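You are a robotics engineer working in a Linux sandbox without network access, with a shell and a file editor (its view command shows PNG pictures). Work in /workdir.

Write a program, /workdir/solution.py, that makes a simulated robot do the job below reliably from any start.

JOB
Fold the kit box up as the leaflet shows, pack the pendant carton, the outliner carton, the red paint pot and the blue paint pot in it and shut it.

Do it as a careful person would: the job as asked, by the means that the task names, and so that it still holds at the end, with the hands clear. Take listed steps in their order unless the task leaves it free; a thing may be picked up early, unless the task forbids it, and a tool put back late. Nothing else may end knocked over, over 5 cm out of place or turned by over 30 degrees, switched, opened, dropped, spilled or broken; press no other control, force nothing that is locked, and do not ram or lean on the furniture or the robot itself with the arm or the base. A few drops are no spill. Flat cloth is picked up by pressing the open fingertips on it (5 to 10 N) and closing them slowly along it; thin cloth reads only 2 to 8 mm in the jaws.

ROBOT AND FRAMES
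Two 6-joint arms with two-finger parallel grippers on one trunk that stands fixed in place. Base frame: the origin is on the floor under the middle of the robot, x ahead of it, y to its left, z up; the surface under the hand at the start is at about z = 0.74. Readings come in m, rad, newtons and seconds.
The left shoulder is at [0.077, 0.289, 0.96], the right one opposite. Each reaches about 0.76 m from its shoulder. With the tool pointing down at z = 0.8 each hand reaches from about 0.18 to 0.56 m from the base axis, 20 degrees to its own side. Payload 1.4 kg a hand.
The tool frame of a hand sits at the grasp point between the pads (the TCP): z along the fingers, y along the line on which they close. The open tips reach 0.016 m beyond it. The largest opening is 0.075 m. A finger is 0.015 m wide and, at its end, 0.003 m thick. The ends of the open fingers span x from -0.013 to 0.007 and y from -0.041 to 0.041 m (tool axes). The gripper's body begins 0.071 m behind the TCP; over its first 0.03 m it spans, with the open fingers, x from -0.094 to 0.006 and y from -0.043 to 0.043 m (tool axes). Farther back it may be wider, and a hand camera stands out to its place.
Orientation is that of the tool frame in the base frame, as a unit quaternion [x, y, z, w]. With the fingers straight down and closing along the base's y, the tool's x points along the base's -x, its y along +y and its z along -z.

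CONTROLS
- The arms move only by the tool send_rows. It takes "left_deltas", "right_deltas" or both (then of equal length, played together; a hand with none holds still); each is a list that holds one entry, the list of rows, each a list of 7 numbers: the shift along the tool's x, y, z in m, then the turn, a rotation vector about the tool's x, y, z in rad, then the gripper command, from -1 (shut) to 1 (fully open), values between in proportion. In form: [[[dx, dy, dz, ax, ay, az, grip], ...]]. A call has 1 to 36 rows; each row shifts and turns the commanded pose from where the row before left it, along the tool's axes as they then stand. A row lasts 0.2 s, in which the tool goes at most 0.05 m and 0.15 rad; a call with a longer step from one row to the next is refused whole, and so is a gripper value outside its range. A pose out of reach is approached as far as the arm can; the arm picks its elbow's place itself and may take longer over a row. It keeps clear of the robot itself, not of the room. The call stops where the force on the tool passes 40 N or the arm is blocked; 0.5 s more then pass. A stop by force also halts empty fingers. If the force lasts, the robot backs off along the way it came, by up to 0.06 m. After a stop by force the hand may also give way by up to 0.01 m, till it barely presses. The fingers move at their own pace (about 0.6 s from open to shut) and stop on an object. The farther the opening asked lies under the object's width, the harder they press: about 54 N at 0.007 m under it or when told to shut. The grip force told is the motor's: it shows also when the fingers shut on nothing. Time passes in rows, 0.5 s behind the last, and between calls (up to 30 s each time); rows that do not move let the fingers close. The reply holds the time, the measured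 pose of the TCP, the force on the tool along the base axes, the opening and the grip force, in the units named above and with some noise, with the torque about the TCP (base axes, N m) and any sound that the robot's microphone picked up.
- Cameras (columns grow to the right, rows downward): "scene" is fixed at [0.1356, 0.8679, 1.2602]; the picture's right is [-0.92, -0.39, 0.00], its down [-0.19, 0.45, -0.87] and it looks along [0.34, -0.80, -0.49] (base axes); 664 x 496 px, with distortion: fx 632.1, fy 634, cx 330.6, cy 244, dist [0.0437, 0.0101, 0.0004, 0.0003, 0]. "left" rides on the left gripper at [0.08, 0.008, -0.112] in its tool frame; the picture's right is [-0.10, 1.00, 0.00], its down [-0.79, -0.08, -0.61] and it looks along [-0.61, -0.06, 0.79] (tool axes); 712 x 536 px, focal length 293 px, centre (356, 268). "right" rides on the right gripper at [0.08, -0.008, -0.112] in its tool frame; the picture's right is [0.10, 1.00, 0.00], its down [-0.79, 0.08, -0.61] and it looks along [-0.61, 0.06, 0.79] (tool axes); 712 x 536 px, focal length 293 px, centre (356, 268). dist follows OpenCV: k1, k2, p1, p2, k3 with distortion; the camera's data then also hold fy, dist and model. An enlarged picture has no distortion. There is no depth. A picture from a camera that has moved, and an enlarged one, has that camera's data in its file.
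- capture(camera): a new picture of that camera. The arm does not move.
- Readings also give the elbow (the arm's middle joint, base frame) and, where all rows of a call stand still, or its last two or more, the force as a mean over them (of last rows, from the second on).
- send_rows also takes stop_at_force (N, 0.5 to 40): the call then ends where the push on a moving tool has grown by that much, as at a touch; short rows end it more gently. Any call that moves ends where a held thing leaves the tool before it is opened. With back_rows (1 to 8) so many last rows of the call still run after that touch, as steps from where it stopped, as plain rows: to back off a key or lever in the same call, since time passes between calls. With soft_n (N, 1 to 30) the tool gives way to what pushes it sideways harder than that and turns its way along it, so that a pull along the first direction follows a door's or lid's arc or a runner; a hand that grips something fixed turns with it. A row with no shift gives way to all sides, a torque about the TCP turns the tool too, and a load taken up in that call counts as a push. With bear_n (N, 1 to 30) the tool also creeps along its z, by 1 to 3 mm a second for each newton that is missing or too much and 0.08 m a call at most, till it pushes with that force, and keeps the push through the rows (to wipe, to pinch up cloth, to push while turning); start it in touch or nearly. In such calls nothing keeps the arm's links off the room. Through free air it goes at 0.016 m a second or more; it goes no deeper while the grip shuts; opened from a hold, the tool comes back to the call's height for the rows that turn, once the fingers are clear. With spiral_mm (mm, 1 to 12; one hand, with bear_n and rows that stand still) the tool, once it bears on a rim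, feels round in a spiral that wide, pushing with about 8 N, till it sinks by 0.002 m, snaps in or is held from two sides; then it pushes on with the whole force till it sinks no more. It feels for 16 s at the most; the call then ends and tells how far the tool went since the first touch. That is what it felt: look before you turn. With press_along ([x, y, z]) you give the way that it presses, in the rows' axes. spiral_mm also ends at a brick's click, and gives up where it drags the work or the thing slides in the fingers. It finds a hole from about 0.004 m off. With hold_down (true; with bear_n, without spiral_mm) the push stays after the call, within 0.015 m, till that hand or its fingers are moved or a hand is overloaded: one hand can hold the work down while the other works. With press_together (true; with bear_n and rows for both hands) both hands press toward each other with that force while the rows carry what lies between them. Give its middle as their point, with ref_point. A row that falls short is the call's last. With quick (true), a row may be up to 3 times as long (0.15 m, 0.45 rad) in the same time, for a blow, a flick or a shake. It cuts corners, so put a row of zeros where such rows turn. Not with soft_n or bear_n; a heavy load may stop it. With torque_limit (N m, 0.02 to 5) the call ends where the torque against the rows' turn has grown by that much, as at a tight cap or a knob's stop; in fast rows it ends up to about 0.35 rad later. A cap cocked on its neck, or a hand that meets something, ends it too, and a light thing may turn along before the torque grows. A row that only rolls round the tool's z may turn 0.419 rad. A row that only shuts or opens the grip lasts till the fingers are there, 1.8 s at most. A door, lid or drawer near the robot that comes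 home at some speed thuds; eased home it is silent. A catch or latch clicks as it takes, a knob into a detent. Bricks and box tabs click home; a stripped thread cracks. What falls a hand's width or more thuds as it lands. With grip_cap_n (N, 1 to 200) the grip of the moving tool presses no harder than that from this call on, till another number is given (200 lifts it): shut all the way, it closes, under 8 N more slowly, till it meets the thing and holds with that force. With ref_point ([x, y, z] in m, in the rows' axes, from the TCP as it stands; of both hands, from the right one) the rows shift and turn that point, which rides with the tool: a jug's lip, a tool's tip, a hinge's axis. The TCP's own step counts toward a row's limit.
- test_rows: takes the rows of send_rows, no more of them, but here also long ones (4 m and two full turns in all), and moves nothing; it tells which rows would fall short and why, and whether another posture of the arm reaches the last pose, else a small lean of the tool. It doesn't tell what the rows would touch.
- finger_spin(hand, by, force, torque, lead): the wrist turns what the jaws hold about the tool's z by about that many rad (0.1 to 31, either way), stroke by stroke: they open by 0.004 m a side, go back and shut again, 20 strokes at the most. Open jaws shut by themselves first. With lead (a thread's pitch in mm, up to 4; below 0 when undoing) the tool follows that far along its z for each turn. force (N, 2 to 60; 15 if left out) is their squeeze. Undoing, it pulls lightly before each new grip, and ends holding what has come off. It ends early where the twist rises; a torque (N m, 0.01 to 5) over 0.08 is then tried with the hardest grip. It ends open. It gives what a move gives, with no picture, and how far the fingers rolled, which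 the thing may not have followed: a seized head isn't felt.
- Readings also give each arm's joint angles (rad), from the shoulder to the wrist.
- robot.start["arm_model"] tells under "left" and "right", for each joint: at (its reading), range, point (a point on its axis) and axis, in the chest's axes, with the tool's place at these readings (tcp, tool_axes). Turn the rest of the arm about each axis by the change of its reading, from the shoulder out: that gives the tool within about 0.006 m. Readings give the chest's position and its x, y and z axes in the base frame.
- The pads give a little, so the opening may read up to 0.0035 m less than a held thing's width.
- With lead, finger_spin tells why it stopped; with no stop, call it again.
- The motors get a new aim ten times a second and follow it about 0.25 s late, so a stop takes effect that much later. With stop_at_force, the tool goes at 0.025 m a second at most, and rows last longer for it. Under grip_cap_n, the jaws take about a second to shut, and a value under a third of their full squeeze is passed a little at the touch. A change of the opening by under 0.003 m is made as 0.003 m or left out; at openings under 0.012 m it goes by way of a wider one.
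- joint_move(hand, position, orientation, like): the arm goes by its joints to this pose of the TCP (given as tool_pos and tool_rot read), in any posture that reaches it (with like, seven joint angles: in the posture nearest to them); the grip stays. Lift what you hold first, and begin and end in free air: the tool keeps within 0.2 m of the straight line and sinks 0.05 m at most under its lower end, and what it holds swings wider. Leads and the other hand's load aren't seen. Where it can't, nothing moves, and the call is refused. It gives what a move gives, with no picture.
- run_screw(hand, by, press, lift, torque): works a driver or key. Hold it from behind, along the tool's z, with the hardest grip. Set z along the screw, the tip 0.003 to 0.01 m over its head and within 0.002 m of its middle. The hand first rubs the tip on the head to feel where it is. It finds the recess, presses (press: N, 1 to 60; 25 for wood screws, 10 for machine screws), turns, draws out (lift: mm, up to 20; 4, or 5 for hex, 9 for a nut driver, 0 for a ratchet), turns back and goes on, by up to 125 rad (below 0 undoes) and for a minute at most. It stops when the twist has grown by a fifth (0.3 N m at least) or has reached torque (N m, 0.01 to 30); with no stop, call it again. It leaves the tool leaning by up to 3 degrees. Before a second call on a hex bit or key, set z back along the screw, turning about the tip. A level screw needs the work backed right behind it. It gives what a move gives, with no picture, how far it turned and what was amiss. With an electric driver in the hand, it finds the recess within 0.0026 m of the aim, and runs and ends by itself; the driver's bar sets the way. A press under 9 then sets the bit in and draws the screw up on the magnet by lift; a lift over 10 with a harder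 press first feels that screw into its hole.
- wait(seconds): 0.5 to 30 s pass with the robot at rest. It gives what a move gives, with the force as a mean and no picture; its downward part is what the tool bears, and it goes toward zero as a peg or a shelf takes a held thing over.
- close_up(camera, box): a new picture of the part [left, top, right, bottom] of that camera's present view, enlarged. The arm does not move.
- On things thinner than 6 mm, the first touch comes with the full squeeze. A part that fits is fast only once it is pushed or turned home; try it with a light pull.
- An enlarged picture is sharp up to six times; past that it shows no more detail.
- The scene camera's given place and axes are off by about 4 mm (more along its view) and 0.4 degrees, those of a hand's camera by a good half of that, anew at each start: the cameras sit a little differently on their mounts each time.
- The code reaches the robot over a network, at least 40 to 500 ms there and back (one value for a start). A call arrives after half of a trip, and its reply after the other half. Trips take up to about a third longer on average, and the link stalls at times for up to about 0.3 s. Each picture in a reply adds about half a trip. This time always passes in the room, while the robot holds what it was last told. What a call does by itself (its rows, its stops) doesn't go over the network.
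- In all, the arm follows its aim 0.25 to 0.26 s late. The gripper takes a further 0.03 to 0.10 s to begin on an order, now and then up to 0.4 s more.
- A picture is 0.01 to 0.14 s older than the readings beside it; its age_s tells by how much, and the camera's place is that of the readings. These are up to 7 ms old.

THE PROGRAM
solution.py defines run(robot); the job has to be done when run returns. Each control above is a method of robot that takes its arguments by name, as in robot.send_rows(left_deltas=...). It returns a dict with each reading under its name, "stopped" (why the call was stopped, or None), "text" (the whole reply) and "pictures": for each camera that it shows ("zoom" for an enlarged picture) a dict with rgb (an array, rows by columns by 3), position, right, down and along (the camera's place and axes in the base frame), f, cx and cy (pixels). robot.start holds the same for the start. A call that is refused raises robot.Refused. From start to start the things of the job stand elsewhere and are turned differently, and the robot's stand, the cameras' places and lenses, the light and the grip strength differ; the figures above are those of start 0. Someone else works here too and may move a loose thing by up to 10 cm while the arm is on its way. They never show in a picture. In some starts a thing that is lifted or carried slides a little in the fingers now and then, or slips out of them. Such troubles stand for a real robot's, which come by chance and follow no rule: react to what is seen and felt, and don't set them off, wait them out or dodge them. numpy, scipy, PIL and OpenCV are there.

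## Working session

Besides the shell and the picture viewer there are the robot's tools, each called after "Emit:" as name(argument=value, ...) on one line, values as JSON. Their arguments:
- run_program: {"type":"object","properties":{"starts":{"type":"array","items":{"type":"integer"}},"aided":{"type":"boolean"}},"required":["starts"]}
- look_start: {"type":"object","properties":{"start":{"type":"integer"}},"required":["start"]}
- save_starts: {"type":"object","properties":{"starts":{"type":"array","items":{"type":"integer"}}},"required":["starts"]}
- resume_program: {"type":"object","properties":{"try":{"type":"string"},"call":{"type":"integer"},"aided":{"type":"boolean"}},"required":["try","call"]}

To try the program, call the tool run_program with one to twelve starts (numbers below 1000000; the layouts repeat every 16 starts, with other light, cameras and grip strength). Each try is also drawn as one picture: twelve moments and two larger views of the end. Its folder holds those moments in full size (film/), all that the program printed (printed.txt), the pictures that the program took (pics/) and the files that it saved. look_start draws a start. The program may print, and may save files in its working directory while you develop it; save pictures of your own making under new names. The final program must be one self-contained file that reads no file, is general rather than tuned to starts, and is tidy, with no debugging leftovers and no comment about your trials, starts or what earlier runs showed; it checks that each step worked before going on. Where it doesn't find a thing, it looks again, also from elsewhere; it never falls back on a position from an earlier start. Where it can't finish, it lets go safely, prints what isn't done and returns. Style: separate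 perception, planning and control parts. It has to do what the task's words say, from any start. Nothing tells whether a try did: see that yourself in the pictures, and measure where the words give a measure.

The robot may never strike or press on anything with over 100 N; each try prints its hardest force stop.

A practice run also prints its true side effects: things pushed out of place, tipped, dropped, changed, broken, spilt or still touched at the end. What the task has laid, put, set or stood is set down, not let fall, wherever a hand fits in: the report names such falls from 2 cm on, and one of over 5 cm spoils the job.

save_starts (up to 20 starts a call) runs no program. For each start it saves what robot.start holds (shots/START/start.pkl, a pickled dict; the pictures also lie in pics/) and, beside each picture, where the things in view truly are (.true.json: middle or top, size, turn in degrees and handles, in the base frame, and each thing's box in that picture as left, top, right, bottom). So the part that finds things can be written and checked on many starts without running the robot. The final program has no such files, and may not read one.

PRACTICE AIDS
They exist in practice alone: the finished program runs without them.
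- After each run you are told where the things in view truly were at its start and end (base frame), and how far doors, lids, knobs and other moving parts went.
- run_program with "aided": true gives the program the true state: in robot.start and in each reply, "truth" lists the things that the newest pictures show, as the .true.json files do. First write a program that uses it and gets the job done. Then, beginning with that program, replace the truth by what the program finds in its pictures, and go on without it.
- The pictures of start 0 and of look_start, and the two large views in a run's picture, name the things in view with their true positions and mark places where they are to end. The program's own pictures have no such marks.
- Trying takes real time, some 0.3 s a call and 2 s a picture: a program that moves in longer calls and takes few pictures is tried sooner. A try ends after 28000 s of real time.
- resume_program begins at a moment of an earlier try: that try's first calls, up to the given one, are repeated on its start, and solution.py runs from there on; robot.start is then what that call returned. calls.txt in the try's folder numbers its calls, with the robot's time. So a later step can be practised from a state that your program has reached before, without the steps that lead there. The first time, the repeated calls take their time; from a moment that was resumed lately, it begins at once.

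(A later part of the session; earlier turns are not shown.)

```bash
cd /workdir && cat src/e_control.py | sed -n 420,790p
```

```text
    @property
    def angle(self):
        return self.rig.room.box.angles[self.lever.fold.name]

    def goal(self, roll, opening, grip=None, pressing=1.0):
        return Goal(self.foot, self.lever.turn(roll), self.lever.tip(opening), opening if grip is None else grip,
                    -pressing * self.lever.press * (Z + self.INWARD * self.lever.out), speed=8)

    def arrive(self):
        rig, lever = self.rig, self.lever
        rig.park(rig.other(self.hand))
        rig.travel(self.hand, Goal(lever.foot + STANDOFF * Z, lever.turn(0), lever.tip(MAX_OPENING), MAX_OPENING))
        rig.sight(self.hand, rig.room.box, lever.foot)

    def land(self, roll, inset):
        lever = self.lever
        foot = lever.fold.foot(self.rig.room.box, lever.place, inset)
        opening = min(lever.fold.span(self.angle, inset) + Fold.SLACK + 2, MAX_OPENING)
        self.hand.move(Goal(foot + STANDOFF * Z, lever.turn(roll), lever.tip(opening), opening))
        self.foot = self.hand.touch_down(foot, lever.press)
        self.press(roll, opening)

    def press(self, roll, opening, grip=None, cap=None):
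        self.foot = vec(*self.foot[:2], self.hand.where(self.lever.tip(self.hand.opening))[2])
        self.hand.move(self.goal(roll, opening, grip), grip_cap=cap)

    def leave(self, opening):
        self.hand.move(self.goal(0, opening, pressing=0), Goal(self.foot + (STANDOFF + 25) * Z, speed=12))

    def probe(self, opening):
        """Rolls the free finger down till the table holds it back. Gives the roll at which it just touches."""
        anchor, least = self.lever.tip(opening), np.inf
        for roll in np.arange(1.2, -8, -0.8):
            self.press(roll, opening)
            behind = self.hand.where(anchor * (1, -1, 1))[2] - self.hand.where(anchor)[2] - opening * sind(roll)
            least = min(least, behind)
            if behind > least + 1.3:
                break
        return roll + np.degrees((behind - least - 0.5) / opening)

    def bite(self, roll, span, cap):
        """Closes the jaws slowly on the edge. A free finger that sticks on the table is eased."""
        for eased in (0, 0.5, 1.0):
            steps = np.arange(self.hand.opening - 3.2, span - 14, -3.2)
            self.hand.move(*(self.goal(roll + eased, max(grip, span - 2), grip) for grip in steps), grip_cap=cap)
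            if self.hand.opening < span + 4:
                break

    def one_pass(self):
        """Gives the angle at which the panel should rest afterward."""
        hand, fold, angle = self.hand, self.lever.fold, self.angle
        inset, flat = fold.inset(angle), angle < 8
        rolls = (7, min(self.FIRST_ROLL, self.lever.most)) if flat else np.linspace(0, self.lever.most, 4)[1:]
        self.land(self.CLEAR if flat else 0.0, inset)
        wide, cap, rolled = hand.opening, self.BITE if flat else self.SQUEEZE, 0.0
        self.bite(self.probe(wide) if flat else 0.0, fold.span(angle, inset), cap)
        for roll in rolls:
            if hand.squeeze > 2 or not flat:
                grip = max(hand.opening - (17 if flat else 13), fold.narrowest(roll, inset) - 4)
                self.press(roll, hand.opening - 3, grip, cap)
                rolled = roll
        if rolled > 10:
            hand.wait(self.DWELL)
            hand.move(self.goal(rolled, hand.opening + 6), self.goal(rolled * 0.6, wide), self.goal(0, wide))
            angle = max(angle, rest_angle(angle + rolled))
        self.leave(wide)
        return angle

    def lift(self, wanted):
        """Passes till the panel rests at the wanted angle. Gives the angle."""
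        rig, name = self.rig, self.lever.fold.name
        self.arrive()
        for _ in range(5):
            before, after = self.angle, self.one_pass()
            rig.expect(rig.room.box.folded({name: after}), 4, 1.5)
            missed = after == before < 8
            if missed or not rig.confirm([rig.view(self.hand)], [name]) or not before + 3 < self.angle < wanted:
                break
        return self.angle

    def push_over(self):
        """Closes the jaws on a panel that is half up, till the free fingertip has pushed it far past square."""
        fold, most = self.lever.fold, self.lever.most
        inset, last = fold.far_inset, fold.last
        narrow = (CARD / 2 * (1 + cosd(last)) + inset * sind(last)) / sind(last - most) - fold.spare
        self.arrive()
        span = fold.span(self.angle, inset)
        self.land(2, inset)
        for share in np.linspace(0, 1, 6):
            self.press(2 + share * (most - 2), span - 3 + share * (narrow - span + 3), cap=fold.squeeze)
        self.hand.wait(self.LONG_DWELL)
        self.hand.move(self.goal(most * 0.7, narrow + 14), self.goal(most * 0.3, inset + 16), self.goal(2, inset + 28))
        self.leave(inset + 28)
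        return rest_angle(last)


class Pushing:
    """One hand follows a path against the card's spring while the other keeps the blank in place."""

    MOST = 11.0
    LEEWAY = 18.0  # how far the blank may slide

    def __init__(self, rig, plan):
        self.rig, self.plan, self.box = rig, plan, rig.room.box
        self.hand = rig.hands[plan.hand]
        self.holder = rig.other(self.hand)
        self.foot, self.shift, self.first_shift = None, np.zeros(3), np.zeros(3)

    def hold_down(self):
        rig, hold = self.rig, replace(self.plan.holder, grip=0.0)
        over = replace(hold, p=hold.p + STANDOFF * Z)
        rig.make_way(self.holder, swept_spheres(self.holder.arm, [over, hold]))
        rig.travel(self.holder, over)
        self.shift = rig.sight(self.holder, self.box, hold.p)
        self.holder.touch_down(hold.p + self.shift, HOLD)
        self.foot = self.holder.where() - self.shift

    def stop_with(self, path):
        """Sets the other hand's fingertips beside a wall, so that the box cannot slide that way."""
        self.rig.travel(self.holder, path[0])
        self.shift = self.rig.sight(self.holder, self.box, path[-1].p)
        self.holder.move(*(replace(goal, p=goal.p + self.shift, speed=8) for goal in path[1:]))
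        self.holder.settle(path[-1].p + self.shift)
        self.foot = self.holder.where() - self.shift

    def approach(self):
        first, second = self.plan.path[:2]
        self.rig.travel(self.hand, replace(first, p=first.p + self.shift))
        self.shift = self.first_shift = self.rig.sight(self.hand, self.box, second.p)
        self.foot = self.holder.where() - self.shift

    def slid(self):
        """How far the blank has moved, taking the other hand along."""
        if self.foot is not None:
            self.shift = (self.holder.where() - self.foot) * (1, 1, 0)
            if np.linalg.norm(self.shift - self.first_shift) > self.LEEWAY:
                raise Trouble("the box slides instead of folding")
        return self.shift

    def step(self, goal):
        pressing = goal.force.any()
        if pressing:
            self.hand.correct(self.MOST)
        else:
            self.hand.trim = self.hand.trim * 0.3
        self.hand.move(replace(goal, p=goal.p + self.slid(), speed=8 if pressing else 15))
        if goal.dwell:
            self.hand.wait(goal.dwell)

    def follow(self, goals):
        for goal in goals:
            self.step(goal)

    def let_go(self):
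        self.foot = None
        self.rig.lift_off(self.holder)

    def run(self):
        self.hold_down()
        self.approach()
        self.follow(self.plan.path[1:])
        self.let_go()


class Latching(Pushing):
    """One hand rolls the inner wall over and pinches it; the other presses on the wall's top till the tabs click."""

    PINCHED = 6.0, 12.0, 26.0  # openings with front wall, ear and inner wall in the jaws: least, snug, largest
    TRIALS = (22, 8), (28, 8), (28, 50), (28, 6), (32, 50), (32, 6)  # force on the top, and squeeze

    def __init__(self, rig, plan):
        super().__init__(rig, plan.roll)
        self.press, self.clicks = plan.press, rig.link.clicks

    @property
    def latched(self):
        return self.rig.link.clicks >= self.clicks + 2

    def squeeze(self, cap):
        """A hard pinch brings the tabs over their slots; a light one lets them slide down."""
        if self.hand.squeeze > cap + 6:
            self.hand.move(Goal(grip=self.hand.opening + 6), Goal())
        self.hand.move(Goal(grip=0), *[Goal()] * 5, grip_cap=cap)

    def pinch(self):
        """The ears stand proud of the wall, and the inner wall has to wedge them down."""
        (least, snug, largest), goal = self.PINCHED, self.plan.path[-1]
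        for number, cap in enumerate((30, 30, 50, 50, 50, 50, 50)):
            if number > 2 and self.hand.opening < snug:
                break
            self.hand.trim = self.hand.trim * (0.4 if self.hand.opening < largest else 1.0)
            self.hand.move(replace(goal, p=goal.p + self.slid()), *[Goal()] * 8, grip_cap=cap)
        self.hand.trim, pinched = np.zeros(6), least < self.hand.opening < largest
        if self.hand.opening < snug:
            self.squeeze(8)
        return pinched

    def press_home(self):
        rig, presser = self.rig, self.holder
        rig.expect(self.box.folded(ROLLED).moved(*(self.box.origin + self.slid())[:2], self.box.yaw), 4, 2)
        self.let_go()
        rig.travel(presser, replace(self.press, p=self.press.p + self.shift + STANDOFF * Z, grip=0.0))
        rig.take_in(rig.view(presser))
        foot = presser.touch_down(rig.room.box.at(*self.box.local(self.press.p)), 6)
        for force, cap in self.TRIALS:
            if not self.latched:
                presser.move(Goal(foot, force=-force * Z))
                self.squeeze(cap)
        if self.latched:  # out of the pinch, the tabs go all the way down
            self.hand.move(Goal(grip=20), Goal(), Goal())
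            presser.move(*[Goal(foot, force=-30 * Z)] * 6)
        presser.move(Goal(foot))

    def run(self):
        """Gives the angles that the creases should have afterward."""
        self.hold_down()
        self.approach()
        self.follow(self.plan.path[1:-1])
        pinched = self.pinch()
        if pinched:
            self.press_home()
        self.hand.move(Goal(grip=36 if self.latched else MAX_OPENING), *[Goal()] * 3, grip_cap=20)
        self.rig.lift_off(self.hand)
        self.let_go()
        return LATCHED if self.latched else {"front": 52, "top": 25 if pinched else 8, "inner": 72 if pinched else 62}


class Closing:
    """Carries out a plan for shutting the lid."""

    def __init__(self, rig, plan):
        self.rig, self.plan, self.box = rig, plan, rig.room.box
        self.rear, self.fore = Pushing(rig, plan.over), Pushing(rig, plan.tuck)

    def measure(self, angles):
        """Gives the view, after the box was fitted to it."""
        rig = self.rig
        rig.expect(rig.room.box.folded(angles), 7, 3)
        view = rig.view(self.fore.hand)
        if not rig.confirm([view], ("lid", "flap"), sure=0.7):
            raise Trouble("the lid is not to be seen as it should be")
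        return view

    def bend_flap(self):
        """Gives the box once the flap's edge hangs over its inside."""
        room, self.fore.shift = self.rig.room, np.zeros(3)
        self.measure({"back": 90, "lid": AJAR})
        strokes = self.plan.flap_strokes(room.box)
        for limit in (-67, -69, -71):
            self.fore.follow(strokes)
            view = self.measure({"flap": 265 - room.box.angles["back"] - room.box.angles["lid"]})
            box = room.box.folded({"flap": measure_flap(view, room.box)})
            if flap_edge(box)[0] > limit:
                return box
            strokes = self.plan.flap_strokes(box)[-1:]
        self.fore.follow(self.plan.back_off.path[-1:])
        raise Trouble("the flap does not go in")

    def run(self):
        rig, plan, rear, fore = self.rig, self.plan, self.rear, self.fore
        rig.park(rear.hand)
        rear.stop_with(plan.stop.path)
        rear.approach()
        rear.follow(plan.over.path[1:])
        fore.shift, rear.foot = rear.shift, None
        fore.follow(plan.back_off.path)
        box = self.bend_flap()
        shift, astray = box.at(0, -70, 0) - self.box.at(0, -70, 0), rear.hand.where() - plan.over.path[-1].p
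        for angle, lower, tuck in zip(LOWERING, plan.lower.path, plan.tuck.path):
            rear.step(lower)
            fore.shift = shift + (rear.hand.where() - lower.p - astray) * (1, 1, 0)
            if angle > box.angles["lid"] - 3:
                fore.step(tuck)
        rear.step(plan.lower.path[-1])
        fore.follow(plan.press.path)
        fore.let_go()


def slide_box(rig, plan):
    """Takes the blank by a raised side and slides it to another place."""
    hand, path = rig.hands[plan.hand], plan.path
    rig.park(rig.other(hand))
    rig.travel(hand, path[0])
    shift = rig.sight(hand, rig.room.box, path[1].p)
    hand.move(*(replace(goal, p=goal.p + shift) for goal in path[1:4]), grip_cap=20)
    hand.move(*path[4:-2])
    hand.move(Goal(hand.where()), Goal(grip=path[-1].grip))
    hand.move(Goal(hand.where() + path[-1].p - path[-2].p))


def pull_item(rig, plan, item):
    hand, (over, top, end) = rig.hands[plan.hand], plan.path
    shift = rig.check_item(rig.view_from_above(item.origin), item).origin - item.origin
    rig.park(rig.other(hand))
    rig.travel(hand, replace(over, p=over.p + shift))
    foot = hand.touch_down(top.p + shift, PULL)
    hand.move(Goal(foot + end.p - top.p, force=-PULL * Z, speed=5), Goal(force=-PULL * Z))
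    item = rig.room.items[item.name] = replace(item, origin=item.origin + shift + (hand.where() - foot) * (1, 1, 0))
    hand.move(Goal(hand.where() + STANDOFF * Z, speed=8))
    rig.check_item(rig.view_from_above(item.origin), item, 25)


class Carrying:
    """Takes an item and sets it down elsewhere."""

    SQUEEZE = 16.0

    def __init__(self, rig, plan):
        self.rig, self.plan, self.hand = rig, plan, rig.hands[plan.hand]
        self.above = HOVER + 25 * (plan.target.origin[2] > TABLE or plan.item.origin[2] > TABLE)

    @property
    def holding(self):
        return 14 < self.hand.opening < self.plan.width + 7 and self.hand.grip == 0

    def check_hold(self):
        if not self.holding:
            raise Trouble(f"the {self.plan.item.name} is not in the jaws")

    def take(self):
        """Gives the item as it stood."""
        rig, plan, hand = self.rig, self.plan, self.hand
        rig.park(rig.other(hand))
        rig.travel(hand, plan.goal(plan.item, self.above, 16))
        item = rig.check_item(rig.view(hand), plan.item)
        hand.move(plan.goal(item, 35))
        hand.lower_to(plan.goal(item).p, 25, 0)
        hand.move(Goal(grip=0), *[Goal()] * 4, grip_cap=self.SQUEEZE)
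        self.check_hold()
        del rig.room.items[item.name]
        return item

    def bring(self, target):
        """Gives the target as it is seen from over it."""
        rig, plan, hand = self.rig, self.plan, self.hand
        self.check_hold()
        rig.travel(hand, replace(plan.goal(target, self.above), grip=0.0), 45.0)
        self.check_hold()
        if target.origin[2] == TABLE:
            return target
        held = replace(target, origin=hand.where() - plan.height * Z)
        shift = rig.sight(hand, rig.room.box, target.origin, [np.vstack([held.rim(0), held.rim(held.size[2])])])
        return replace(target, origin=target.origin + shift)

    def set_down(self, target):
        hand, goal = self.hand, self.plan.goal(target)
        hand.move(replace(goal, p=goal.p + self.above * Z))
        hand.settle(goal.p)
        hand.lower_to(goal.p, 30, 5)
        self.check_hold()
        hand.move(Goal(grip=self.plan.width + 8), Goal(), Goal())
        hand.move(Goal(hand.aimed()[0] + (self.above + 5) * Z, speed=10))
        try:
            self.rig.check_item(self.rig.view(hand), target)
        except Trouble:
            self.rig.check_item(self.rig.view_from_above(target.origin), target)

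    def run(self):
        source = self.take()
        try:
            self.hand.move(self.plan.goal(source, self.above))
            self.set_down(self.bring(self.plan.target))
        except Trouble:
            if self.holding:
                self.hand.move(Goal(vec(*self.hand.where()[:2], self.plan.goal(source, self.above).p[2]), speed=10))
                self.set_down(self.bring(source))
            raise
```

```bash
cd /workdir && grep -n "^def \|^class " src/d_planning.py src/c_perception.py src/b_models.py && sed -n '/^class Latch/,/^def plan_lift_lid/p' src/d_planning.py
```

```text
src/d_planning.py:6:class Goal:
src/d_planning.py:18:class Room:
src/d_planning.py:73:def sphere_distance(points, spheres):
src/d_planning.py:84:def ease(arm, room, p, R, tip, opening, force=None, room_for=12.0, **around):
src/d_planning.py:105:def plan_route(arm, room, start, end, opening, margin=30.0, **around):
src/d_planning.py:125:def plan_view(arms, room, target, opening, others, cost):
src/d_planning.py:141:class Fold:
src/d_planning.py:171:class Lever:
src/d_planning.py:203:def plan_lever(arms, room, fold, others):
src/d_planning.py:241:class Push:
src/d_planning.py:248:def rate_paths(arm, room, paths, **around):
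src/d_planning.py:259:def swept_spheres(arm, path):
src/d_planning.py:264:def downward_turns(yaw_step=30, leans=(-35, -18, 0, 18, 35)):
src/d_planning.py:270:def lowest_tip(R):
src/d_planning.py:275:def plan_hold(arm, room, places, turns_and_leans=None, force=HOLD):
src/d_planning.py:298:def plan_push(arms, room, paths, costs, places, ignore):
src/d_planning.py:314:def overhang(turns, direction, height):
src/d_planning.py:325:class Stroke:
src/d_planning.py:334:def cheapest_chain(costs, steps):
src/d_planning.py:347:def plan_strokes(arms, room, strokes, places, ignore):
src/d_planning.py:384:def plan_ear(arms, room, name):
src/d_planning.py:413:def ways_across(box, way, x=0.0, asides=(-35, -28, -20, -10, 0, 10, 20)):
src/d_planning.py:424:def plan_across(arms, room, way, places, ignore, *placing):
src/d_planning.py:428:def plan_alone(arm, room, way, x=0.0, **around):
src/d_planning.py:435:def on_inner_wall(wall, slope, reach, above=0.0):
src/d_planning.py:444:def plan_raise(arms, room):
src/d_planning.py:461:def plan_roll(arms, room):
src/d_planning.py:483:class Latch:
src/d_planning.py:489:def plan_latch(arms, room):
src/d_planning.py:506:def on_lid(wall, lid, reach, depth=0.0):
src/d_planning.py:513:def plan_lift_lid(arms, room):
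src/d_planning.py:535:class Shutting:
src/d_planning.py:555:def on_flap(wall, lid, flap, force, reach=29.0, off=0.0):
src/d_planning.py:563:def flap_edge(box):
src/d_planning.py:569:def bending_way(wall, lid, flap):
src/d_planning.py:578:def plan_shut(arms, room):
src/d_planning.py:613:def stations(room, x, y, yaw):
src/d_planning.py:622:def plan_slide(arms, room, target):
src/d_planning.py:648:def swept(box, target):
src/d_planning.py:652:def plan_stage(arms, room, target):
src/d_planning.py:672:class Transfer:
src/d_planning.py:686:def plan_transfer(arms, room, others, item, targets, costs):
src/d_planning.py:716:def level_distance(points, cloud):
src/d_planning.py:720:def free_spots(room, item, boxes):
src/d_planning.py:733:def plan_clearing(arms, room, others, item, boxes):
src/d_planning.py:748:def plan_pull(arms, room, others, item):
src/d_planning.py:776:def leeway(box, item):
src/d_planning.py:782:def plan_packing(arms, room, others, item):
src/c_perception.py:8:def hand_hulls(opening):
src/c_perception.py:22:class Camera:
src/c_perception.py:47:def look_up(image, pixels, outside=0.0):
src/c_perception.py:54:def brownness(rgb):
src/c_perception.py:59:def free_pixels(camera, hulls):
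src/c_perception.py:63:def hulls_of_arm(arm, q, opening):
src/c_perception.py:70:class View:
src/c_perception.py:121:class Rims:
src/c_perception.py:151:class Outline:
src/c_perception.py:202:def sweep_across(image, pixels, normals, along, offsets):
src/c_perception.py:208:def strongest(strength, offsets, radius):
src/c_perception.py:217:def find_borders(view, marks, radius):
src/c_perception.py:228:def find_flutes(view, marks, radius):
src/c_perception.py:234:def in_sight(free, marks):
src/c_perception.py:239:def agreement(view, box, camera):
src/c_perception.py:249:def measure_flap(view, box):
src/c_perception.py:265:def find_fingertips(view):
src/c_perception.py:290:class Tracker:
src/c_perception.py:468:class Survey:
src/c_perception.py:507:def patch(x0, x1, y0, y1, step=4.0):
src/c_perception.py:511:def find_table(views):
src/c_perception.py:521:def find_leaflet(views, table):
src/c_perception.py:531:def locate_box(views, box, swivel):
src/c_perception.py:541:def item_pattern(survey, item, z, band):
src/c_perception.py:560:def outline_pattern(survey, item, z):
src/c_perception.py:570:def measure_item(view, item, doubt=15, strict=False):
src/c_perception.py:581:def find_item(views, item, possible):
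src/b_models.py:11:class Panel:
src/b_models.py:18:def mirrored(outline):
src/b_models.py:22:def make_panels():
src/b_models.py:55:def family(name):
src/b_models.py:64:def rest_angle(folded_to):
src/b_models.py:70:class Box:
src/b_models.py:154:class Placed:
src/b_models.py:166:class Table(Placed):
src/b_models.py:177:class Leaflet(Placed):
src/b_models.py:189:class Item(Placed):
src/b_models.py:230:def fingertip(side, opening, edge=0.0):
src/b_models.py:235:def hand_spheres(opening):
src/b_models.py:255:class Arm:
src/b_models.py:377:def camera_axes(picture):
class Latch:
    roll: Push
    press: Goal
    score: float


def plan_latch(arms, room):
    roll = plan_roll(arms, room)
    if roll.score < 0:
        return Latch(roll, Goal(), roll.score)
    box = room.box.folded(ROLLED)
    ridge = box.at(np.sign(box.R[0, 0]) * 56, -74.5, 59.5)
    turns, leans = downward_turns(10, (-10, -5, 0, 5, 10))
    across = np.abs(turns[:, :, 0] @ box.R[:, 1]) > 0.75  # the fingertips' long side finds the narrow top
    presser = arms[HANDS[roll.hand == "left"]]
    choose = plan_hold(presser, replace(room, box=box), ridge[None], (turns[across], leans[across]), 32)
    press, score = choose(swept_spheres(arms[roll.hand], roll.path[-1:]), roll.score)
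    return Latch(roll, replace(press, tip=TIP), score)


LID_PARTS = family("back")


def on_lid(wall, lid, reach, depth=0.0):
    """y and z of a point that rides with the lid: reach from its crease, depth toward its inner side."""
    slope = wall + lid
    return (81.5 + 53 * cosd(wall) + reach * cosd(slope) - depth * sind(slope),
            CARD / 2 + 53 * sind(wall) + reach * sind(slope) + depth * cosd(slope))


def plan_lift_lid(arms, room):
```

```bash
cd /workdir && sed -n 1,125p src/d_planning.py; sed -n 238,312p src/d_planning.py; sed -n 455,482p src/d_planning.py
```

```text
# ======================================================================================
# Planning
# ======================================================================================

@dataclass
class Goal:
    """Where a point of the tool is to go. What is None stays as it is."""
    p: np.ndarray = None
    R: np.ndarray = None
    tip: np.ndarray = None
    grip: float = None
    force: np.ndarray = field(default_factory=lambda: np.zeros(3))
    speed: float = 25.0  # mm a row
    dwell: float = 0.0  # seconds; a crease that is held for a while springs back less


@dataclass
class Room:
    """What is known of the things around the robot."""
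    box: Box = None
    items: dict = field(default_factory=dict)
    table: Table = None
    leaflet: Leaflet = None
    floor: float = TABLE
    caution: float = 0.0  # more room that the hands leave to the robot itself, after it refused a move
    attempt: int = 0  # at the present step
    misses: tuple = ()  # its plans that had no effect

    def start_afresh(self):
        self.caution, self.attempt, self.misses = 0.0, 0, ()

    def whims(self, count):
        """Random costs, so that a step that went wrong is tried in another way."""
        return np.random.default_rng(self.attempt).uniform(0, 0.12 * min(self.attempt, 3), count)

    def scenery_distance(self, points):
        nearest = np.full(points.shape[:-1], 999.0)
        if self.table is not None:
            nearest = self.table.wall_distance(points)
        return nearest if self.leaflet is None else np.minimum(nearest, self.leaflet.distance(points) - 8)

    def body_distance(self, points):
        x, y, z = np.moveaxis(points, -1, 0)
        posts = np.maximum(np.hypot(x - Arm.MOUNT[0], np.abs(y) + Arm.MOUNT[1]) - POST_RADIUS, z - POST_TOP)
        return np.minimum(np.maximum(x - BEAM_FRONT, z - BEAM_TOP), posts) - self.caution

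    def clearance(self, middles, radii, ignore=(), others=None, working=True):
        """Least gap between spheres and the room. While working, the fingers' ends may touch table and box."""
        gap = middles[..., 2] - self.floor
        if self.box is not None:
            gap = np.minimum(gap, self.box.distance(middles, ignore))
        if working:
            gap[..., :FINGER_ENDS] = 999.0
        gap = np.minimum(gap, np.minimum(self.body_distance(middles) + 5, self.scenery_distance(middles)))
        for name, item in self.items.items():
            if name not in ignore:
                gap = np.minimum(gap, item.distance(middles))
        if others is not None:
            gap = np.minimum(gap, sphere_distance(middles, others) - self.caution)
        return (gap - radii).min(-1)

    def footing(self, box):
        """How far the box is from standing badly: too near the wall or the leaflet, or too far over the edge."""
        base = np.array([box.at(x, y, 0) for x, y in PANELS["base"].outline])
        return min(self.scenery_distance(box.cloud()).min() - 20, self.table.support(base).min() + 15)

    def supported(self, places):
        """Those places (x, y) of the box that can be pressed on."""
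        points = np.array([self.box.at(x, y, CARD) for x, y in places])
        return points[self.table.support(points) > 8]


def sphere_distance(points, spheres):
    flat = points.reshape(-1, 3).astype(np.float32) - 500
    middles = spheres[:, :3].astype(np.float32) - 500
    nearest = np.empty(len(flat))
    for i in range(0, len(flat), 4000):
        part = flat[i:i + 4000]
        squared = (part ** 2).sum(1)[:, None] + (middles ** 2).sum(1) - 2 * part @ middles.T
        nearest[i:i + 4000] = (np.sqrt(np.maximum(squared, 0)) - spheres[:, 3]).min(1)
    return nearest.reshape(points.shape[:-1])


def ease(arm, room, p, R, tip, opening, force=None, room_for=12.0, **around):
    """How freely an arm takes poses: 1 with room to spare, below 0 where it cannot."""
    q = arm.true_joints(p - apply(R, tip), R)
    margin = arm.margin(q)
    reached = margin > 0
    score = np.minimum(margin / 0.2, 1.0)
    if reached.any():
        middles, radii = arm.spheres(q[reached], opening)
        gap = room.clearance(middles, radii, **around)
        if force is not None:
            tips = np.broadcast_to(tip, q.shape[:-1] + (3,))[reached]
            pressing = q[reached] + arm.torques(q[reached], force, tips) / STIFFNESS
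            body = room.body_distance(arm.spheres(pressing, opening)[0]) - radii
            gap = np.minimum(gap, np.minimum(body.min(-1) - 6, arm.margin(pressing) * 100))
            bent = pressing - q[reached]  # the robot stops when a joint is too far behind
            gap = np.minimum(gap, (0.42 - np.hypot(bent[:, 1:4].sum(1), bent[:, 4])) * 120)
            gap = np.minimum(gap, (150 - np.linalg.norm(arm.pose(pressing)[0] - arm.pose(q[reached])[0], axis=1)) / 2)
        score[reached] = np.minimum(score[reached], gap / room_for)
    return score


def plan_route(arm, room, start, end, opening, margin=30.0, **around):
    """Joint angles through which the arm gets from start to end in free air."""
    def gaps(a, b, count):
        q = a[..., None, :] + (b - a)[..., None, :] * np.linspace(0, 1, count)[:, None]
        return room.clearance(*arm.spheres(q, opening), working=False, **around)

    ends = gaps(start, end, 2)
    wanted = np.minimum(margin, np.minimum(ends[0] - 2 + np.arange(24) * 4.0, ends[1] - 2 + np.arange(24)[::-1] * 4.0))
    if (gaps(start, end, 24) >= wanted).all():
        return [end]
    random = np.random.default_rng(0)
    vias = start + (end - start) * random.uniform(0, 1, (150, 1))
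    vias += random.normal(0, 1, (150, 6)) * vec(0.3, 0.3, 0.3, 0.3, 0.3, 0.4) * random.uniform(0.3, 1.5, (150, 1))
    vias = vias[arm.margin(vias) > 0.1]
    along = np.concatenate([gaps(start + 0 * vias, vias, 12), gaps(vias, end + 0 * vias, 12)], 1)
    length = np.linalg.norm(vias - start, axis=1) + np.linalg.norm(vias - end, axis=1)
    shortfall = np.maximum(wanted - along, 0).max(1)
    return [vias[np.argmin(shortfall + 3 * length)], end]


def plan_view(arms, room, target, opening, others, cost):


@dataclass
class Push:
    hand: str
    path: list  # goals; their forces are the expected ones
    holder: Goal
    score: float


def rate_paths(arm, room, paths, **around):
    """For paths of equal length, the ease of the hardest pose of each."""
    score = np.ones(len(paths))
    for goals in zip(*paths):
        alive = np.flatnonzero(score > 0)
        if len(alive):
            p, R, tip = (np.array([getattr(goals[i], key) for i in alive]) for key in ("p", "R", "tip"))
            score[alive] = np.minimum(score[alive], ease(arm, room, p, R, tip, goals[0].grip, **around))
    return score


def swept_spheres(arm, path):
    return np.concatenate([np.column_stack(arm.spheres(arm.true_joints(goal.p - goal.R @ goal.tip, goal.R), goal.grip))
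                           for goal in path])


def downward_turns(yaw_step=30, leans=(-35, -18, 0, 18, 35)):
    """Orientations of a tool that points down, and how far each leans."""
    grid = [(yaw, x, y) for yaw in range(-150, 151, yaw_step) for x in leans for y in leans if np.hypot(x, y) < 40]
    return np.array([tool_turn(*each) for each in grid]), np.array([np.hypot(x, y) for _, x, y in grid])


def lowest_tip(R):
    """The corner of the shut fingers that meets a level surface."""
    return TIP - 6.0 * np.clip(R[..., 2, :1] / 0.05, -1, 1) * X


def plan_hold(arm, room, places, turns_and_leans=None, force=HOLD):
    """The ways in which a hand can press on one of the places. Gives a function that chooses among them."""
    turns, leans = turns_and_leans or downward_turns()
    feet, R = np.repeat(places, len(turns), 0), np.tile(turns, (len(places), 1, 1))
    costs = 0.004 * np.tile(leans, len(places)) + 0.02 * np.repeat(np.arange(len(places)), len(turns))
    scores = np.minimum(ease(arm, room, feet, R, lowest_tip(R), 0, -force * Z),
                        ease(arm, room, feet + STANDOFF * Z, R, lowest_tip(R), 0))
    order = np.argsort(costs - scores)[:min(250, (scores > 0.2).sum())]
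    q = arm.true_joints(feet - apply(R, lowest_tip(R)), R)[order]
    commanded = q + arm.torques(q, -force * Z, TIP) / STIFFNESS  # the robot keeps these poses apart, too
    middles, radii = arm.spheres(np.stack([q, commanded], 1), 0)

    def best(other_spheres, limit):
        if not len(order):
            return Goal(), -np.inf
        gap = ((sphere_distance(middles, other_spheres) - radii).min(-1) + (0, 14)).min(-1)
        total = np.minimum(np.minimum(scores[order], limit), (gap - 5 - room.caution) / 25) - costs[order]
        i = order[total.argmax()]
        return Goal(feet[i], R[i], lowest_tip(R[i])), total.max()

    return best


def plan_push(arms, room, paths, costs, places, ignore):
    """Chooses the pushing hand, one of the paths, and where and how the other hand holds."""
    best, costs = Push("", [], Goal(), -np.inf), costs + room.whims(len(costs)) / 2
    for hand, other in (HANDS, HANDS[::-1]):
        pushing = rate_paths(arms[hand], room, paths, ignore=ignore)
        if pushing.max() < 0.2:
            continue
        hold = plan_hold(arms[other], room, places)
        for i in np.argsort(costs - pushing)[:8]:
            if pushing[i] > 0:
                holder, score = hold(swept_spheres(arms[hand], paths[i]), pushing[i])
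                if score - costs[i] > best.score:
                    best = Push(hand, paths[i], holder, score - costs[i])
    return best

    way += [row(0, 60, 22, 24, 0.1), row(0, 60, 22, 0, 0.1), row(2, 90, 22, 0, 0.1, 7)]
    way += [row(wall, 90 + wall * 0.25, 22, 0, 3) for wall in (15, 30, 45, 60)]
    way += [row(72, 108, 22, 0, 2.5, 7), row(44, 95, 22, 0), row(44, 95, 22, 44), row(44, 95, 80, 44)]
    return plan_across(arms, room, way, [(x, y) for y in (25, 42, 55) for x in (0, -30, 30)], FRONT_PARTS)


def plan_roll(arms, room):
    """One finger pushes the front wall upright and rolls the inner wall over; then the jaws pinch both."""
    wall, knee = room.box.angles["front"], room.box.angles["top"] + room.box.angles["inner"]

    def row(wall, knee, opening, force, reach=36.0, above=3.0):
        slope = wall + knee
        return (*on_inner_wall(wall, slope, reach, above), np.interp(slope, (190, 250), (-20, -2)), opening, 1,
                force * np.interp(slope, (100, 180, 240), (1, 0, -0.3)),
                force * np.interp(slope, (100, 160), (0, -1)), 0)

    y, z, *rest = start = row(wall, knee, 55, 0, 24, 20)
    way = [(y, z + 55, *rest), start]  # near the crease at first, or the inner wall would give way too soon
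    way += [row(angle, knee + give, 55, force, 21, 4) for angle, give, force
            in ((min(wall + 12, 64), 2, 1), (70, 4, 1.5), (84, 6, 2.5), (93, 8, 3))]
    rolling = (92, 72, 55, 2.5, 30), (91, 92, 55, 3.5), (91, 112, 52, 4), (90, 135, 46, 4), (88, 155, 38, 4)
    way += [row(*each) for each in rolling if each[1] > knee + 12]
    way += [(-78, 15, -2, 24, 0, 0, 0, 0), (-78, 15, -2, 0, 0, 0, 0, 0)]
    places = [(x, y) for y in (65, 108, 160) for x in (0, -35, 35)]
    return plan_across(arms, room, way, places, FRONT_PARTS, -46, (-22,))


@dataclass
```

```bash
cd /workdir && sed -n 1,152p src/b_models.py; sed -n 225,254p src/b_models.py; sed -n 288,466p src/c_perception.py
```

```text
# ======================================================================================
# Model of the box
# ======================================================================================
# Box frame: origin on the table under the middle of the base, y toward the lid, z up.

CARD = 3.0  # thickness
TABLE = 740.0  # the arms' errors are reckoned so that the table is at this height


@dataclass
class Panel:
    parent: str
    pivot: tuple  # a point of its crease, in the flat blank
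    axis: tuple  # direction of its crease
    outline: list


def mirrored(outline):
    return [(-x, y) for x, y in outline[::-1]]


def make_panels():
    def whole(half):
        return half + mirrored(half)

    panels = {
        "base": Panel("", (0, 0), (1, 0), whole([(76.5, -81.5), (76.5, 81.5)])),
        "front": Panel("base", (0, -81.5), (-1, 0), whole([(77.5, -134.5), (77.5, -81.5)])),
        "top": Panel("front", (0, -134.5), (-1, 0), whole([(73.5, -141.3), (73.5, -134.5)])),
        "inner": Panel("top", (0, -141.3), (-1, 0),
                       whole([(24, -191), (25.5, -194), (58, -194), (59.5, -191), (70.5, -191), (73.5, -141.3)])),
        "back": Panel("base", (0, 81.5), (1, 0), whole([(76.5, 81.5), (76.5, 134.5)])),
        "lid": Panel("back", (0, 134.5), (1, 0), whole([(72.3, 134.5), (72.3, 288)])),
        "flap": Panel("lid", (0, 288), (1, 0), whole([(67, 288), (56, 331)])),
    }
    side = [(76.5, -78.2), (129.5, -78.2), (129.5, 78.2), (76.5, 78.2)]
    ear = [(79.7, 78.2), (127.7, 78.2), (127.7, 119), (118, 137), (79.7, 137)]
    wing = [(72, 138.5), (81, 140), (90, 146), (99, 156), (108, 170), (117, 189), (117, 262), (72, 279)]
    for sign, mark, placed in ((1, "+", list), (-1, "-", mirrored)):
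        panels["side" + mark] = Panel("base", (76.5 * sign, 0), (0, -sign), placed(side))
        panels["back ear" + mark] = Panel("side" + mark, (0, 78.2), (1, 0), placed(ear))
        panels["front ear" + mark] = Panel("side" + mark, (0, -78.2), (-1, 0),
                                           placed([(x, -y) for x, y in ear[::-1]]))
        panels["wing" + mark] = Panel("lid", (72 * sign, 0), (0, -sign), placed(wing))
    return panels


PANELS = make_panels()
CREASES = list(PANELS)[1:]
GRID = block_points(np.arange(-128, 130, 8), np.arange(-190, 332, 8), (0,))
FACES = {name: GRID[inside_polygon(panel.outline, GRID)] for name, panel in PANELS.items()}
PIVOTS, AXES = (np.array([vec(*getattr(PANELS[name], key), 0) for name in CREASES]) for key in ("pivot", "axis"))


def family(name):
    """A panel and all that hang on it."""
    return [name] + [n for child, panel in PANELS.items() if panel.parent == name for n in family(child)]


ROLLED = {"front": 90, "top": 56, "inner": 120, "side+": 89, "side-": 89, "front ear+": 90, "front ear-": 90}
LATCHED = ROLLED | {"top": 86, "inner": 94}


def rest_angle(folded_to):
    """The angle that a crease springs back to after it was held for a while."""
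    return 0.6 * folded_to


@dataclass
class Box:
    R: np.ndarray
    origin: np.ndarray
    angles: dict = field(default_factory=lambda: dict.fromkeys(PANELS, 0.0))

    def at(self, x, y, z):
        return self.origin + self.R @ vec(x, y, z)

    def local(self, points):
        return (points - self.origin) @ self.R

    def folded(self, angles):
        return replace(self, angles={**self.angles, **angles})

    @property
    def yaw(self):
        return np.degrees(np.arctan2(self.R[1, 0], self.R[0, 0]))

    @property
    def lid_right(self):
        """Whether it is worked on with the lid to the robot's right."""
        return abs(self.yaw) > 115

    @property
    def latched(self):
        return self.angles["front"] > 80 and self.angles["top"] > 70

    def moved(self, x, y, yaw):
        return replace(self, R=turn(Z, yaw), origin=vec(x, y, self.origin[2]))

    def toward(self, other, share, turn_share=None):
        """The box on its way to the place of another."""
        x, y, _ = self.origin + share * (other.origin - self.origin)
        turn_share = share if turn_share is None else turn_share
        return self.moved(x, y, self.yaw + turn_share * wrapped(other.yaw - self.yaw))

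    def apart(self, other):
        """About how far its parts are from those of another."""
        return np.linalg.norm(other.origin - self.origin) + 2.5 * abs(wrapped(other.yaw - self.yaw))

    def frames(self):
        """For each panel, the map (R, t) from the flat blank's mid-plane to the room."""
        frames = {"base": (self.R, self.at(0, 0, CARD / 2))}
        for name, fold, pivot in zip(CREASES, turn(AXES, [self.angles[name] for name in CREASES]), PIVOTS):
            R, t = frames[PANELS[name].parent]
            frames[name] = (R @ fold, R @ (pivot - fold @ pivot) + t)
        return frames

    def middle(self, name):
        R, t = self.frames()[name]
        return R @ vec(*np.mean(PANELS[name].outline, 0), 0) + t

    def cloud(self):
        """Points all over the card."""
        return np.vstack([FACES[name] @ R.T + t for name, (R, t) in self.frames().items()])

    def hinges(self):
        """A point of each crease, and the direction of each."""
        R, t = (np.array(each)[1:] for each in zip(*self.frames().values()))
        return apply(R, PIVOTS) + t, apply(R, AXES)

    def crease(self, name):
        """A point of a panel's crease, its direction, the way out of the parent, the parent's normal."""
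        panel = PANELS[name]
        R, t = self.frames()[panel.parent]
        axis, normal = R @ vec(*panel.axis, 0), R[:, 2]
        return R @ vec(*panel.pivot, 0) + t, axis, np.cross(normal, axis), normal

    def distance(self, points, ignore=()):
        """Distance of points from the panels that are off the table."""
        nearest = np.full(points.shape[:-1], 999.0)
        for name, (R, t) in self.frames().items():
            outline = np.array(PANELS[name].outline, float)
            if name not in ignore and self.local(outline @ R[:, :2].T + t)[:, 2].max() > 2 * CARD:
                low, high = vec(*outline.min(0), -CARD / 2), vec(*outline.max(0), CARD / 2)
                nearest = np.minimum(nearest, block_distance((points - t) @ R, low, high))
        return nearest


# ======================================================================================
# Models of the other things
# ======================================================================================

GIVE = vec(0.8, 0.8, 0.9, 7, 7, 5) * 1e-6  # rad / N mm that the motors do not read
MAX_OPENING = 75.0
TIP = vec(0, 0, 15.5)  # end of the shut fingers in the tool frame


def fingertip(side, opening, edge=0.0):
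    """End of the pad of one finger (side +1 or -1) in the tool frame."""
    return TIP + vec(edge, side * opening / 2, 0)


def hand_spheres(opening):
    """Spheres (x, y, z, radius) in the tool frame that stand for the hand, the fingers' ends first."""
    spheres = []
    for height, thickness, back, count in ((1, 3, -6, 2), (12, 4.5, -17, 3), (25, 6, -30, 4), (42, 12, -50, 5),
                                           (58, 19, -70, 5), (70, 23, -85, 5)):
        radius = thickness / 2
        for x, side in itertools.product(np.linspace(6 - radius, back, count), (1, -1)):
            spheres.append((x, side * (opening / 2 + radius), TIP[2] - height, radius))
    spheres += [(x, y, -84, 20) for x in (-78, -44, -10) for y in (-26, 0, 26)]
    spheres += [(x, side * (opening / 2 + 10), -86, 16) for x in (-80, -8) for side in (1, -1)]
    spheres += [(-44, 0, z, 34) for z in (-115, -145, -178)] + [(-82, 0, -108, 20)]
    spheres += [(x, 0, -120, 12) for x in (10, 32, 54)] + [(86, 0, -114, 25)]
    return np.array(spheres)


FINGER_ENDS = 10  # so many of the first spheres may touch the work
BEAM_FRONT, BEAM_TOP = 168.0, 858.0  # the beam that carries the arms
POST_RADIUS, POST_TOP = 70.0, 1020.0  # the post that an arm stands on




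class Tracker:
    """Kalman filter over the box's place, the angles of its creases and the errors of both arms."""

    PLACE, ANGLES = np.arange(3), 3 + np.arange(len(CREASES))
    ERRORS = dict(zip(HANDS, 3 + len(CREASES) + np.arange(2 * len(Arm.ERROR_SPREAD)).reshape(2, -1)))
    ENOUGH, SURE, CLEAR = 0.6, 0.8, 0.9  # shares of the outline that a picture confirms
    RADII = 45, 32, 24, 16, 10, 8, 6, 5, 4, 3  # pixels within which edges are sought

    def __init__(self, arms):
        self.arms = arms
        spread = np.r_[np.ones(3), np.full(len(CREASES), 0.2), Arm.ERROR_SPREAD, Arm.ERROR_SPREAD]
        self.state, self.covariance = np.zeros(len(spread)), np.diag(spread ** 2)
        for name, arm in arms.items():  # the readings are about right in front of each shoulder
            place = vec(350, -300, 850) * arm.mirror
            q = arm.joints(place, DOWN)
            slopes = np.zeros((3, len(spread)))
            slopes[:, self.ERRORS[name]] = self.camera_slopes(lambda errors: arm.true_pose(q, errors), arm.errors)[:3]
            self.adopt(*self.solve(self.state, slopes, place - 3 * Z - arm.true_pose(q)[0], 1 / vec(3, 3, 8) ** 2))

    def adopt(self, state, covariance):
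        self.state, self.covariance = state, covariance
        for name, arm in self.arms.items():
            arm.errors = state[self.ERRORS[name]]

    def box(self, state=None):
        state = self.state if state is None else state
        return Box(turn(Z, state[2]), vec(*state[:2], TABLE), dict(zip(["base"] + CREASES, [0.0, *state[self.ANGLES]])))

    def angles(self, names):
        return self.ANGLES[np.array([CREASES.index(name) for name in names], int)]

    def reset(self, index, values, spread):
        state, covariance = self.state.copy(), self.covariance.copy()
        covariance[index], covariance[:, index] = 0, 0
        state[index], covariance[index, index] = values, np.square(spread)
        self.adopt(state, covariance)

    def forget_posture(self, hand):
        self.reset(self.ERRORS[hand][Arm.LOCAL], 0, Arm.ERROR_SPREAD[Arm.LOCAL])

    def expect(self, box, shift=8.0, swivel=3.0):
        """The box has been handled, and should now be like this."""
        angles = np.array([box.angles[name] for name in CREASES])
        self.reset(self.PLACE, (*box.origin[:2], box.yaw), (shift, shift, swivel))
        fixed = np.isin(CREASES, list(LATCHED)) & box.latched
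        self.reset(self.ANGLES, angles, np.where(fixed, 0.4, np.interp(angles, (4, 20), (0.4, max(swivel, 3.0)))))

    @staticmethod
    def camera_slopes(pose, errors):
        """How a pose shifts and turns with each of the arm's errors."""
        p, R = pose(errors + np.vstack([np.zeros(len(errors)), np.diag(Arm.ERROR_SPREAD * 1e-3)]))
        return (np.column_stack([p[1:] - p[0], log_rot(R[1:] @ R[0].T)]) / (Arm.ERROR_SPREAD[:, None] * 1e-3)).T

    def solve(self, state, slopes, misses, weights):
        """The state and its covariance after measurements that miss their values at this state."""
        inverse = np.linalg.inv(self.covariance)
        covariance = np.linalg.inv(inverse + slopes.T @ (slopes * weights[:, None]))
        return state + covariance @ (slopes.T @ (weights * misses) + inverse @ (self.state - state)), covariance

    def slopes(self, outline, marks, hand, camera_slopes):
        """How the marks move along their normals with each part of the state, and how far they may be off."""
        index, points, _, normals, _ = marks
        camera, box = outline.camera, outline.box
        local = camera.local(points)
        scale = camera.focal / local[:, 2]
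        with_depth = -(normals * local[:, :2]).sum(1) / local[:, 2]
        pull = np.column_stack([normals, with_depth]) * scale[:, None] @ camera.axes.T
        moment = np.cross(points, pull)
        pivots, axes = box.hinges()
        slopes = np.zeros((len(index), len(self.state)))
        slopes[:, :2] = pull[:, :2]
        slopes[:, 2] = np.radians(moment[:, 2] - np.cross(box.origin, pull)[:, 2])
        slopes[:, self.ANGLES] = np.radians(moment @ axes.T - pull @ np.cross(axes, pivots).T) * RIMS.hangs_on[index]
        slopes[:, self.ERRORS[hand]] = -np.column_stack([pull, moment - np.cross(camera.eye, pull)]) @ camera_slopes
        return slopes, 0.8 + 0.7 * scale

    def fit(self, view, state, radii, ignored=()):
        """Fits the state to a picture, searching ever closer. Also tells for each mark on the outline if it was met."""
        hand, covariance = view.arm.name, self.covariance
        for radius in radii:
            errors = state[self.ERRORS[hand]]
            outline = Outline(self.box(state), view.camera(errors))
            camera_slopes = self.camera_slopes(lambda e: view.arm.camera_pose(view.q, e), errors)
            parts = []
            for marks, find, doubt in ((outline.borders(), find_borders, 1.0), (outline.flutes(), find_flutes, 2.5)):
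                marks = in_sight(view.free, [each[~RIMS.of(ignored)[marks[0]]] for each in marks])
                if len(marks[0]) and (find is find_borders or radius <= 8):
                    slopes, noise = self.slopes(outline, marks, hand, camera_slopes)
                    parts.append((slopes, doubt * noise, find(view, marks, radius),
                                  np.full(len(noise), find is find_borders)))
            if not parts:
                return state, covariance, np.zeros(0, bool)
            slopes, noise, misses, border = (np.concatenate(each) for each in zip(*parts))
            found, misses, better = ~np.isnan(misses), np.nan_to_num(misses), state
            for width in (1.0, 0.5, 0.25, 0.25):
                left = misses - slopes @ (better - state)
                weights = found / (1 + (left / (width * radius + 0.5)) ** 2) ** 2 / (noise * max(radius / 4, 1)) ** 2
                better, covariance = self.solve(state, slopes, misses, weights)
            state = better
        return state, covariance, (found & (np.abs(left) < noise))[border]

    def see_fingertips(self, views):
        """Tells where the camera sits on the hand, from views with fully open jaws."""
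        arm, sightings = views[0].arm, [each for view in views for each in find_fingertips(view)]
        for side in (1, -1):
            points, pixels = (np.array([each[i] for each in sightings if each[0][1] * side > 0]) for i in (0, 1))
            agreeing = [np.linalg.norm(pixels - pixel, axis=1) < 1.5 for pixel in pixels]
            if max(map(sum, agreeing), default=0) < 2:
                continue
            chosen = max(agreeing, key=sum)
            errors = arm.errors + np.vstack([0 * arm.errors, np.diag(Arm.ERROR_SPREAD * 1e-3)])
            cameras = [Camera(*arm.lens_pose(each), arm.focal, arm.centre) for each in errors]
            seen = np.array([camera.project(points[chosen].mean(0)) for camera in cameras])
            slopes = np.zeros((2, len(self.state)))
            slopes[:, self.ERRORS[arm.name]] = (seen[1:] - seen[0]).T / (Arm.ERROR_SPREAD * 1e-3)
            self.adopt(*self.solve(self.state, slopes, pixels[chosen].mean(0) - seen[0], np.full(2, 3.0)))

    def scan(self, views, loose):
        """Guesses at the angles of creases that may have any: those that explain the pictures best, and a rival."""
        fitted = []
        for view in views:
            self.forget_posture(view.arm.name)
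            state = self.fit(view, self.state, self.RADII[:-3], loose)[0]
            fitted.append((view, self.box(state), view.camera(state[self.ERRORS[view.arm.name]])))
        angles = {name: self.box().angles[name] for name in loose}

        def worth(name, angle):
            return (sum(agreement(view, box.folded(angles | {name: angle}), camera) for view, box, camera in fitted)
                    - 5 * min(abs(angle - self.box().angles[name]), 35))

        for name in (*loose, *loose[-2::-1]):
            ranked = sorted(np.r_[angles[name], 0:max(angles[name], 97):6], key=partial(worth, name), reverse=True)
            angles[name] = ranked[0]
        bumps = [angle for i, angle in enumerate(ranked) if i and np.abs(np.array(ranked[:i]) - angle).min() > 6.1]
        return [angles] + [angles | {loose[0]: angle} for angle in bumps[:1]]

    def explain(self, views, loose=()):
        """Takes pictures in; where they fit badly, other guesses and another order are tried.
        Gives the two best shares of the outline that they confirm."""
        guesses = self.scan(views, loose) if loose else [{}]
        before, best = (self.state, self.covariance), (-np.inf,)
        for order, guess in itertools.product((1, -1)[:len(views)], guesses):
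            self.adopt(*before)
            self.reset(self.angles(guess), list(guess.values()), 7.0)
            shares, worth = [], -400.0 * (guess is not guesses[0])
            for view in views[::order]:
                shares.append(self.see(view, 45) or 0)
                worth += agreement(view, self.box(), view.camera()) + 15e3 * shares[-1]
            best = max(best, (worth, sorted(shares)[-2:], self.state, self.covariance), key=lambda outcome: outcome[0])
            if best[1][0] >= self.CLEAR:
                break
        self.adopt(*best[2:])
        return best[1]

    def see(self, view, radius=24):
        """Takes a picture in, if the box can be fitted to it. Gives the share of the box's outline that was met,
        or None if too little of it is in sight."""
        self.forget_posture(view.arm.name)
        state, covariance, met = self.fit(view, self.state, [each for each in self.RADII if each <= radius])
        share = met.mean() if len(met) >= 40 else None
        if share and share >= self.ENOUGH:
            self.adopt(state, covariance)
        return share

    def foresee(self, hand, q, free, wanted):
        """How unsure the wanted parts of the state would be after a picture from these joint angles."""
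        arm = self.arms[hand]
        outline = Outline(self.box(), Camera(*arm.camera_pose(q), arm.focal, arm.centre))
        camera_slopes = self.camera_slopes(lambda errors: arm.camera_pose(q, errors), arm.errors)
        information = np.linalg.inv(self.covariance)
        for marks, doubt in ((outline.borders(), 1.0), (outline.flutes(), 4.0)):
            slopes, noise = self.slopes(outline, in_sight(free, marks), hand, camera_slopes)
            information += slopes.T @ (slopes / (doubt * noise[:, None]) ** 2)
        return np.linalg.slogdet(np.linalg.inv(information)[np.ix_(wanted, wanted)])[1]


# --- Finding things in maps of the table -----------------------------------------------
```

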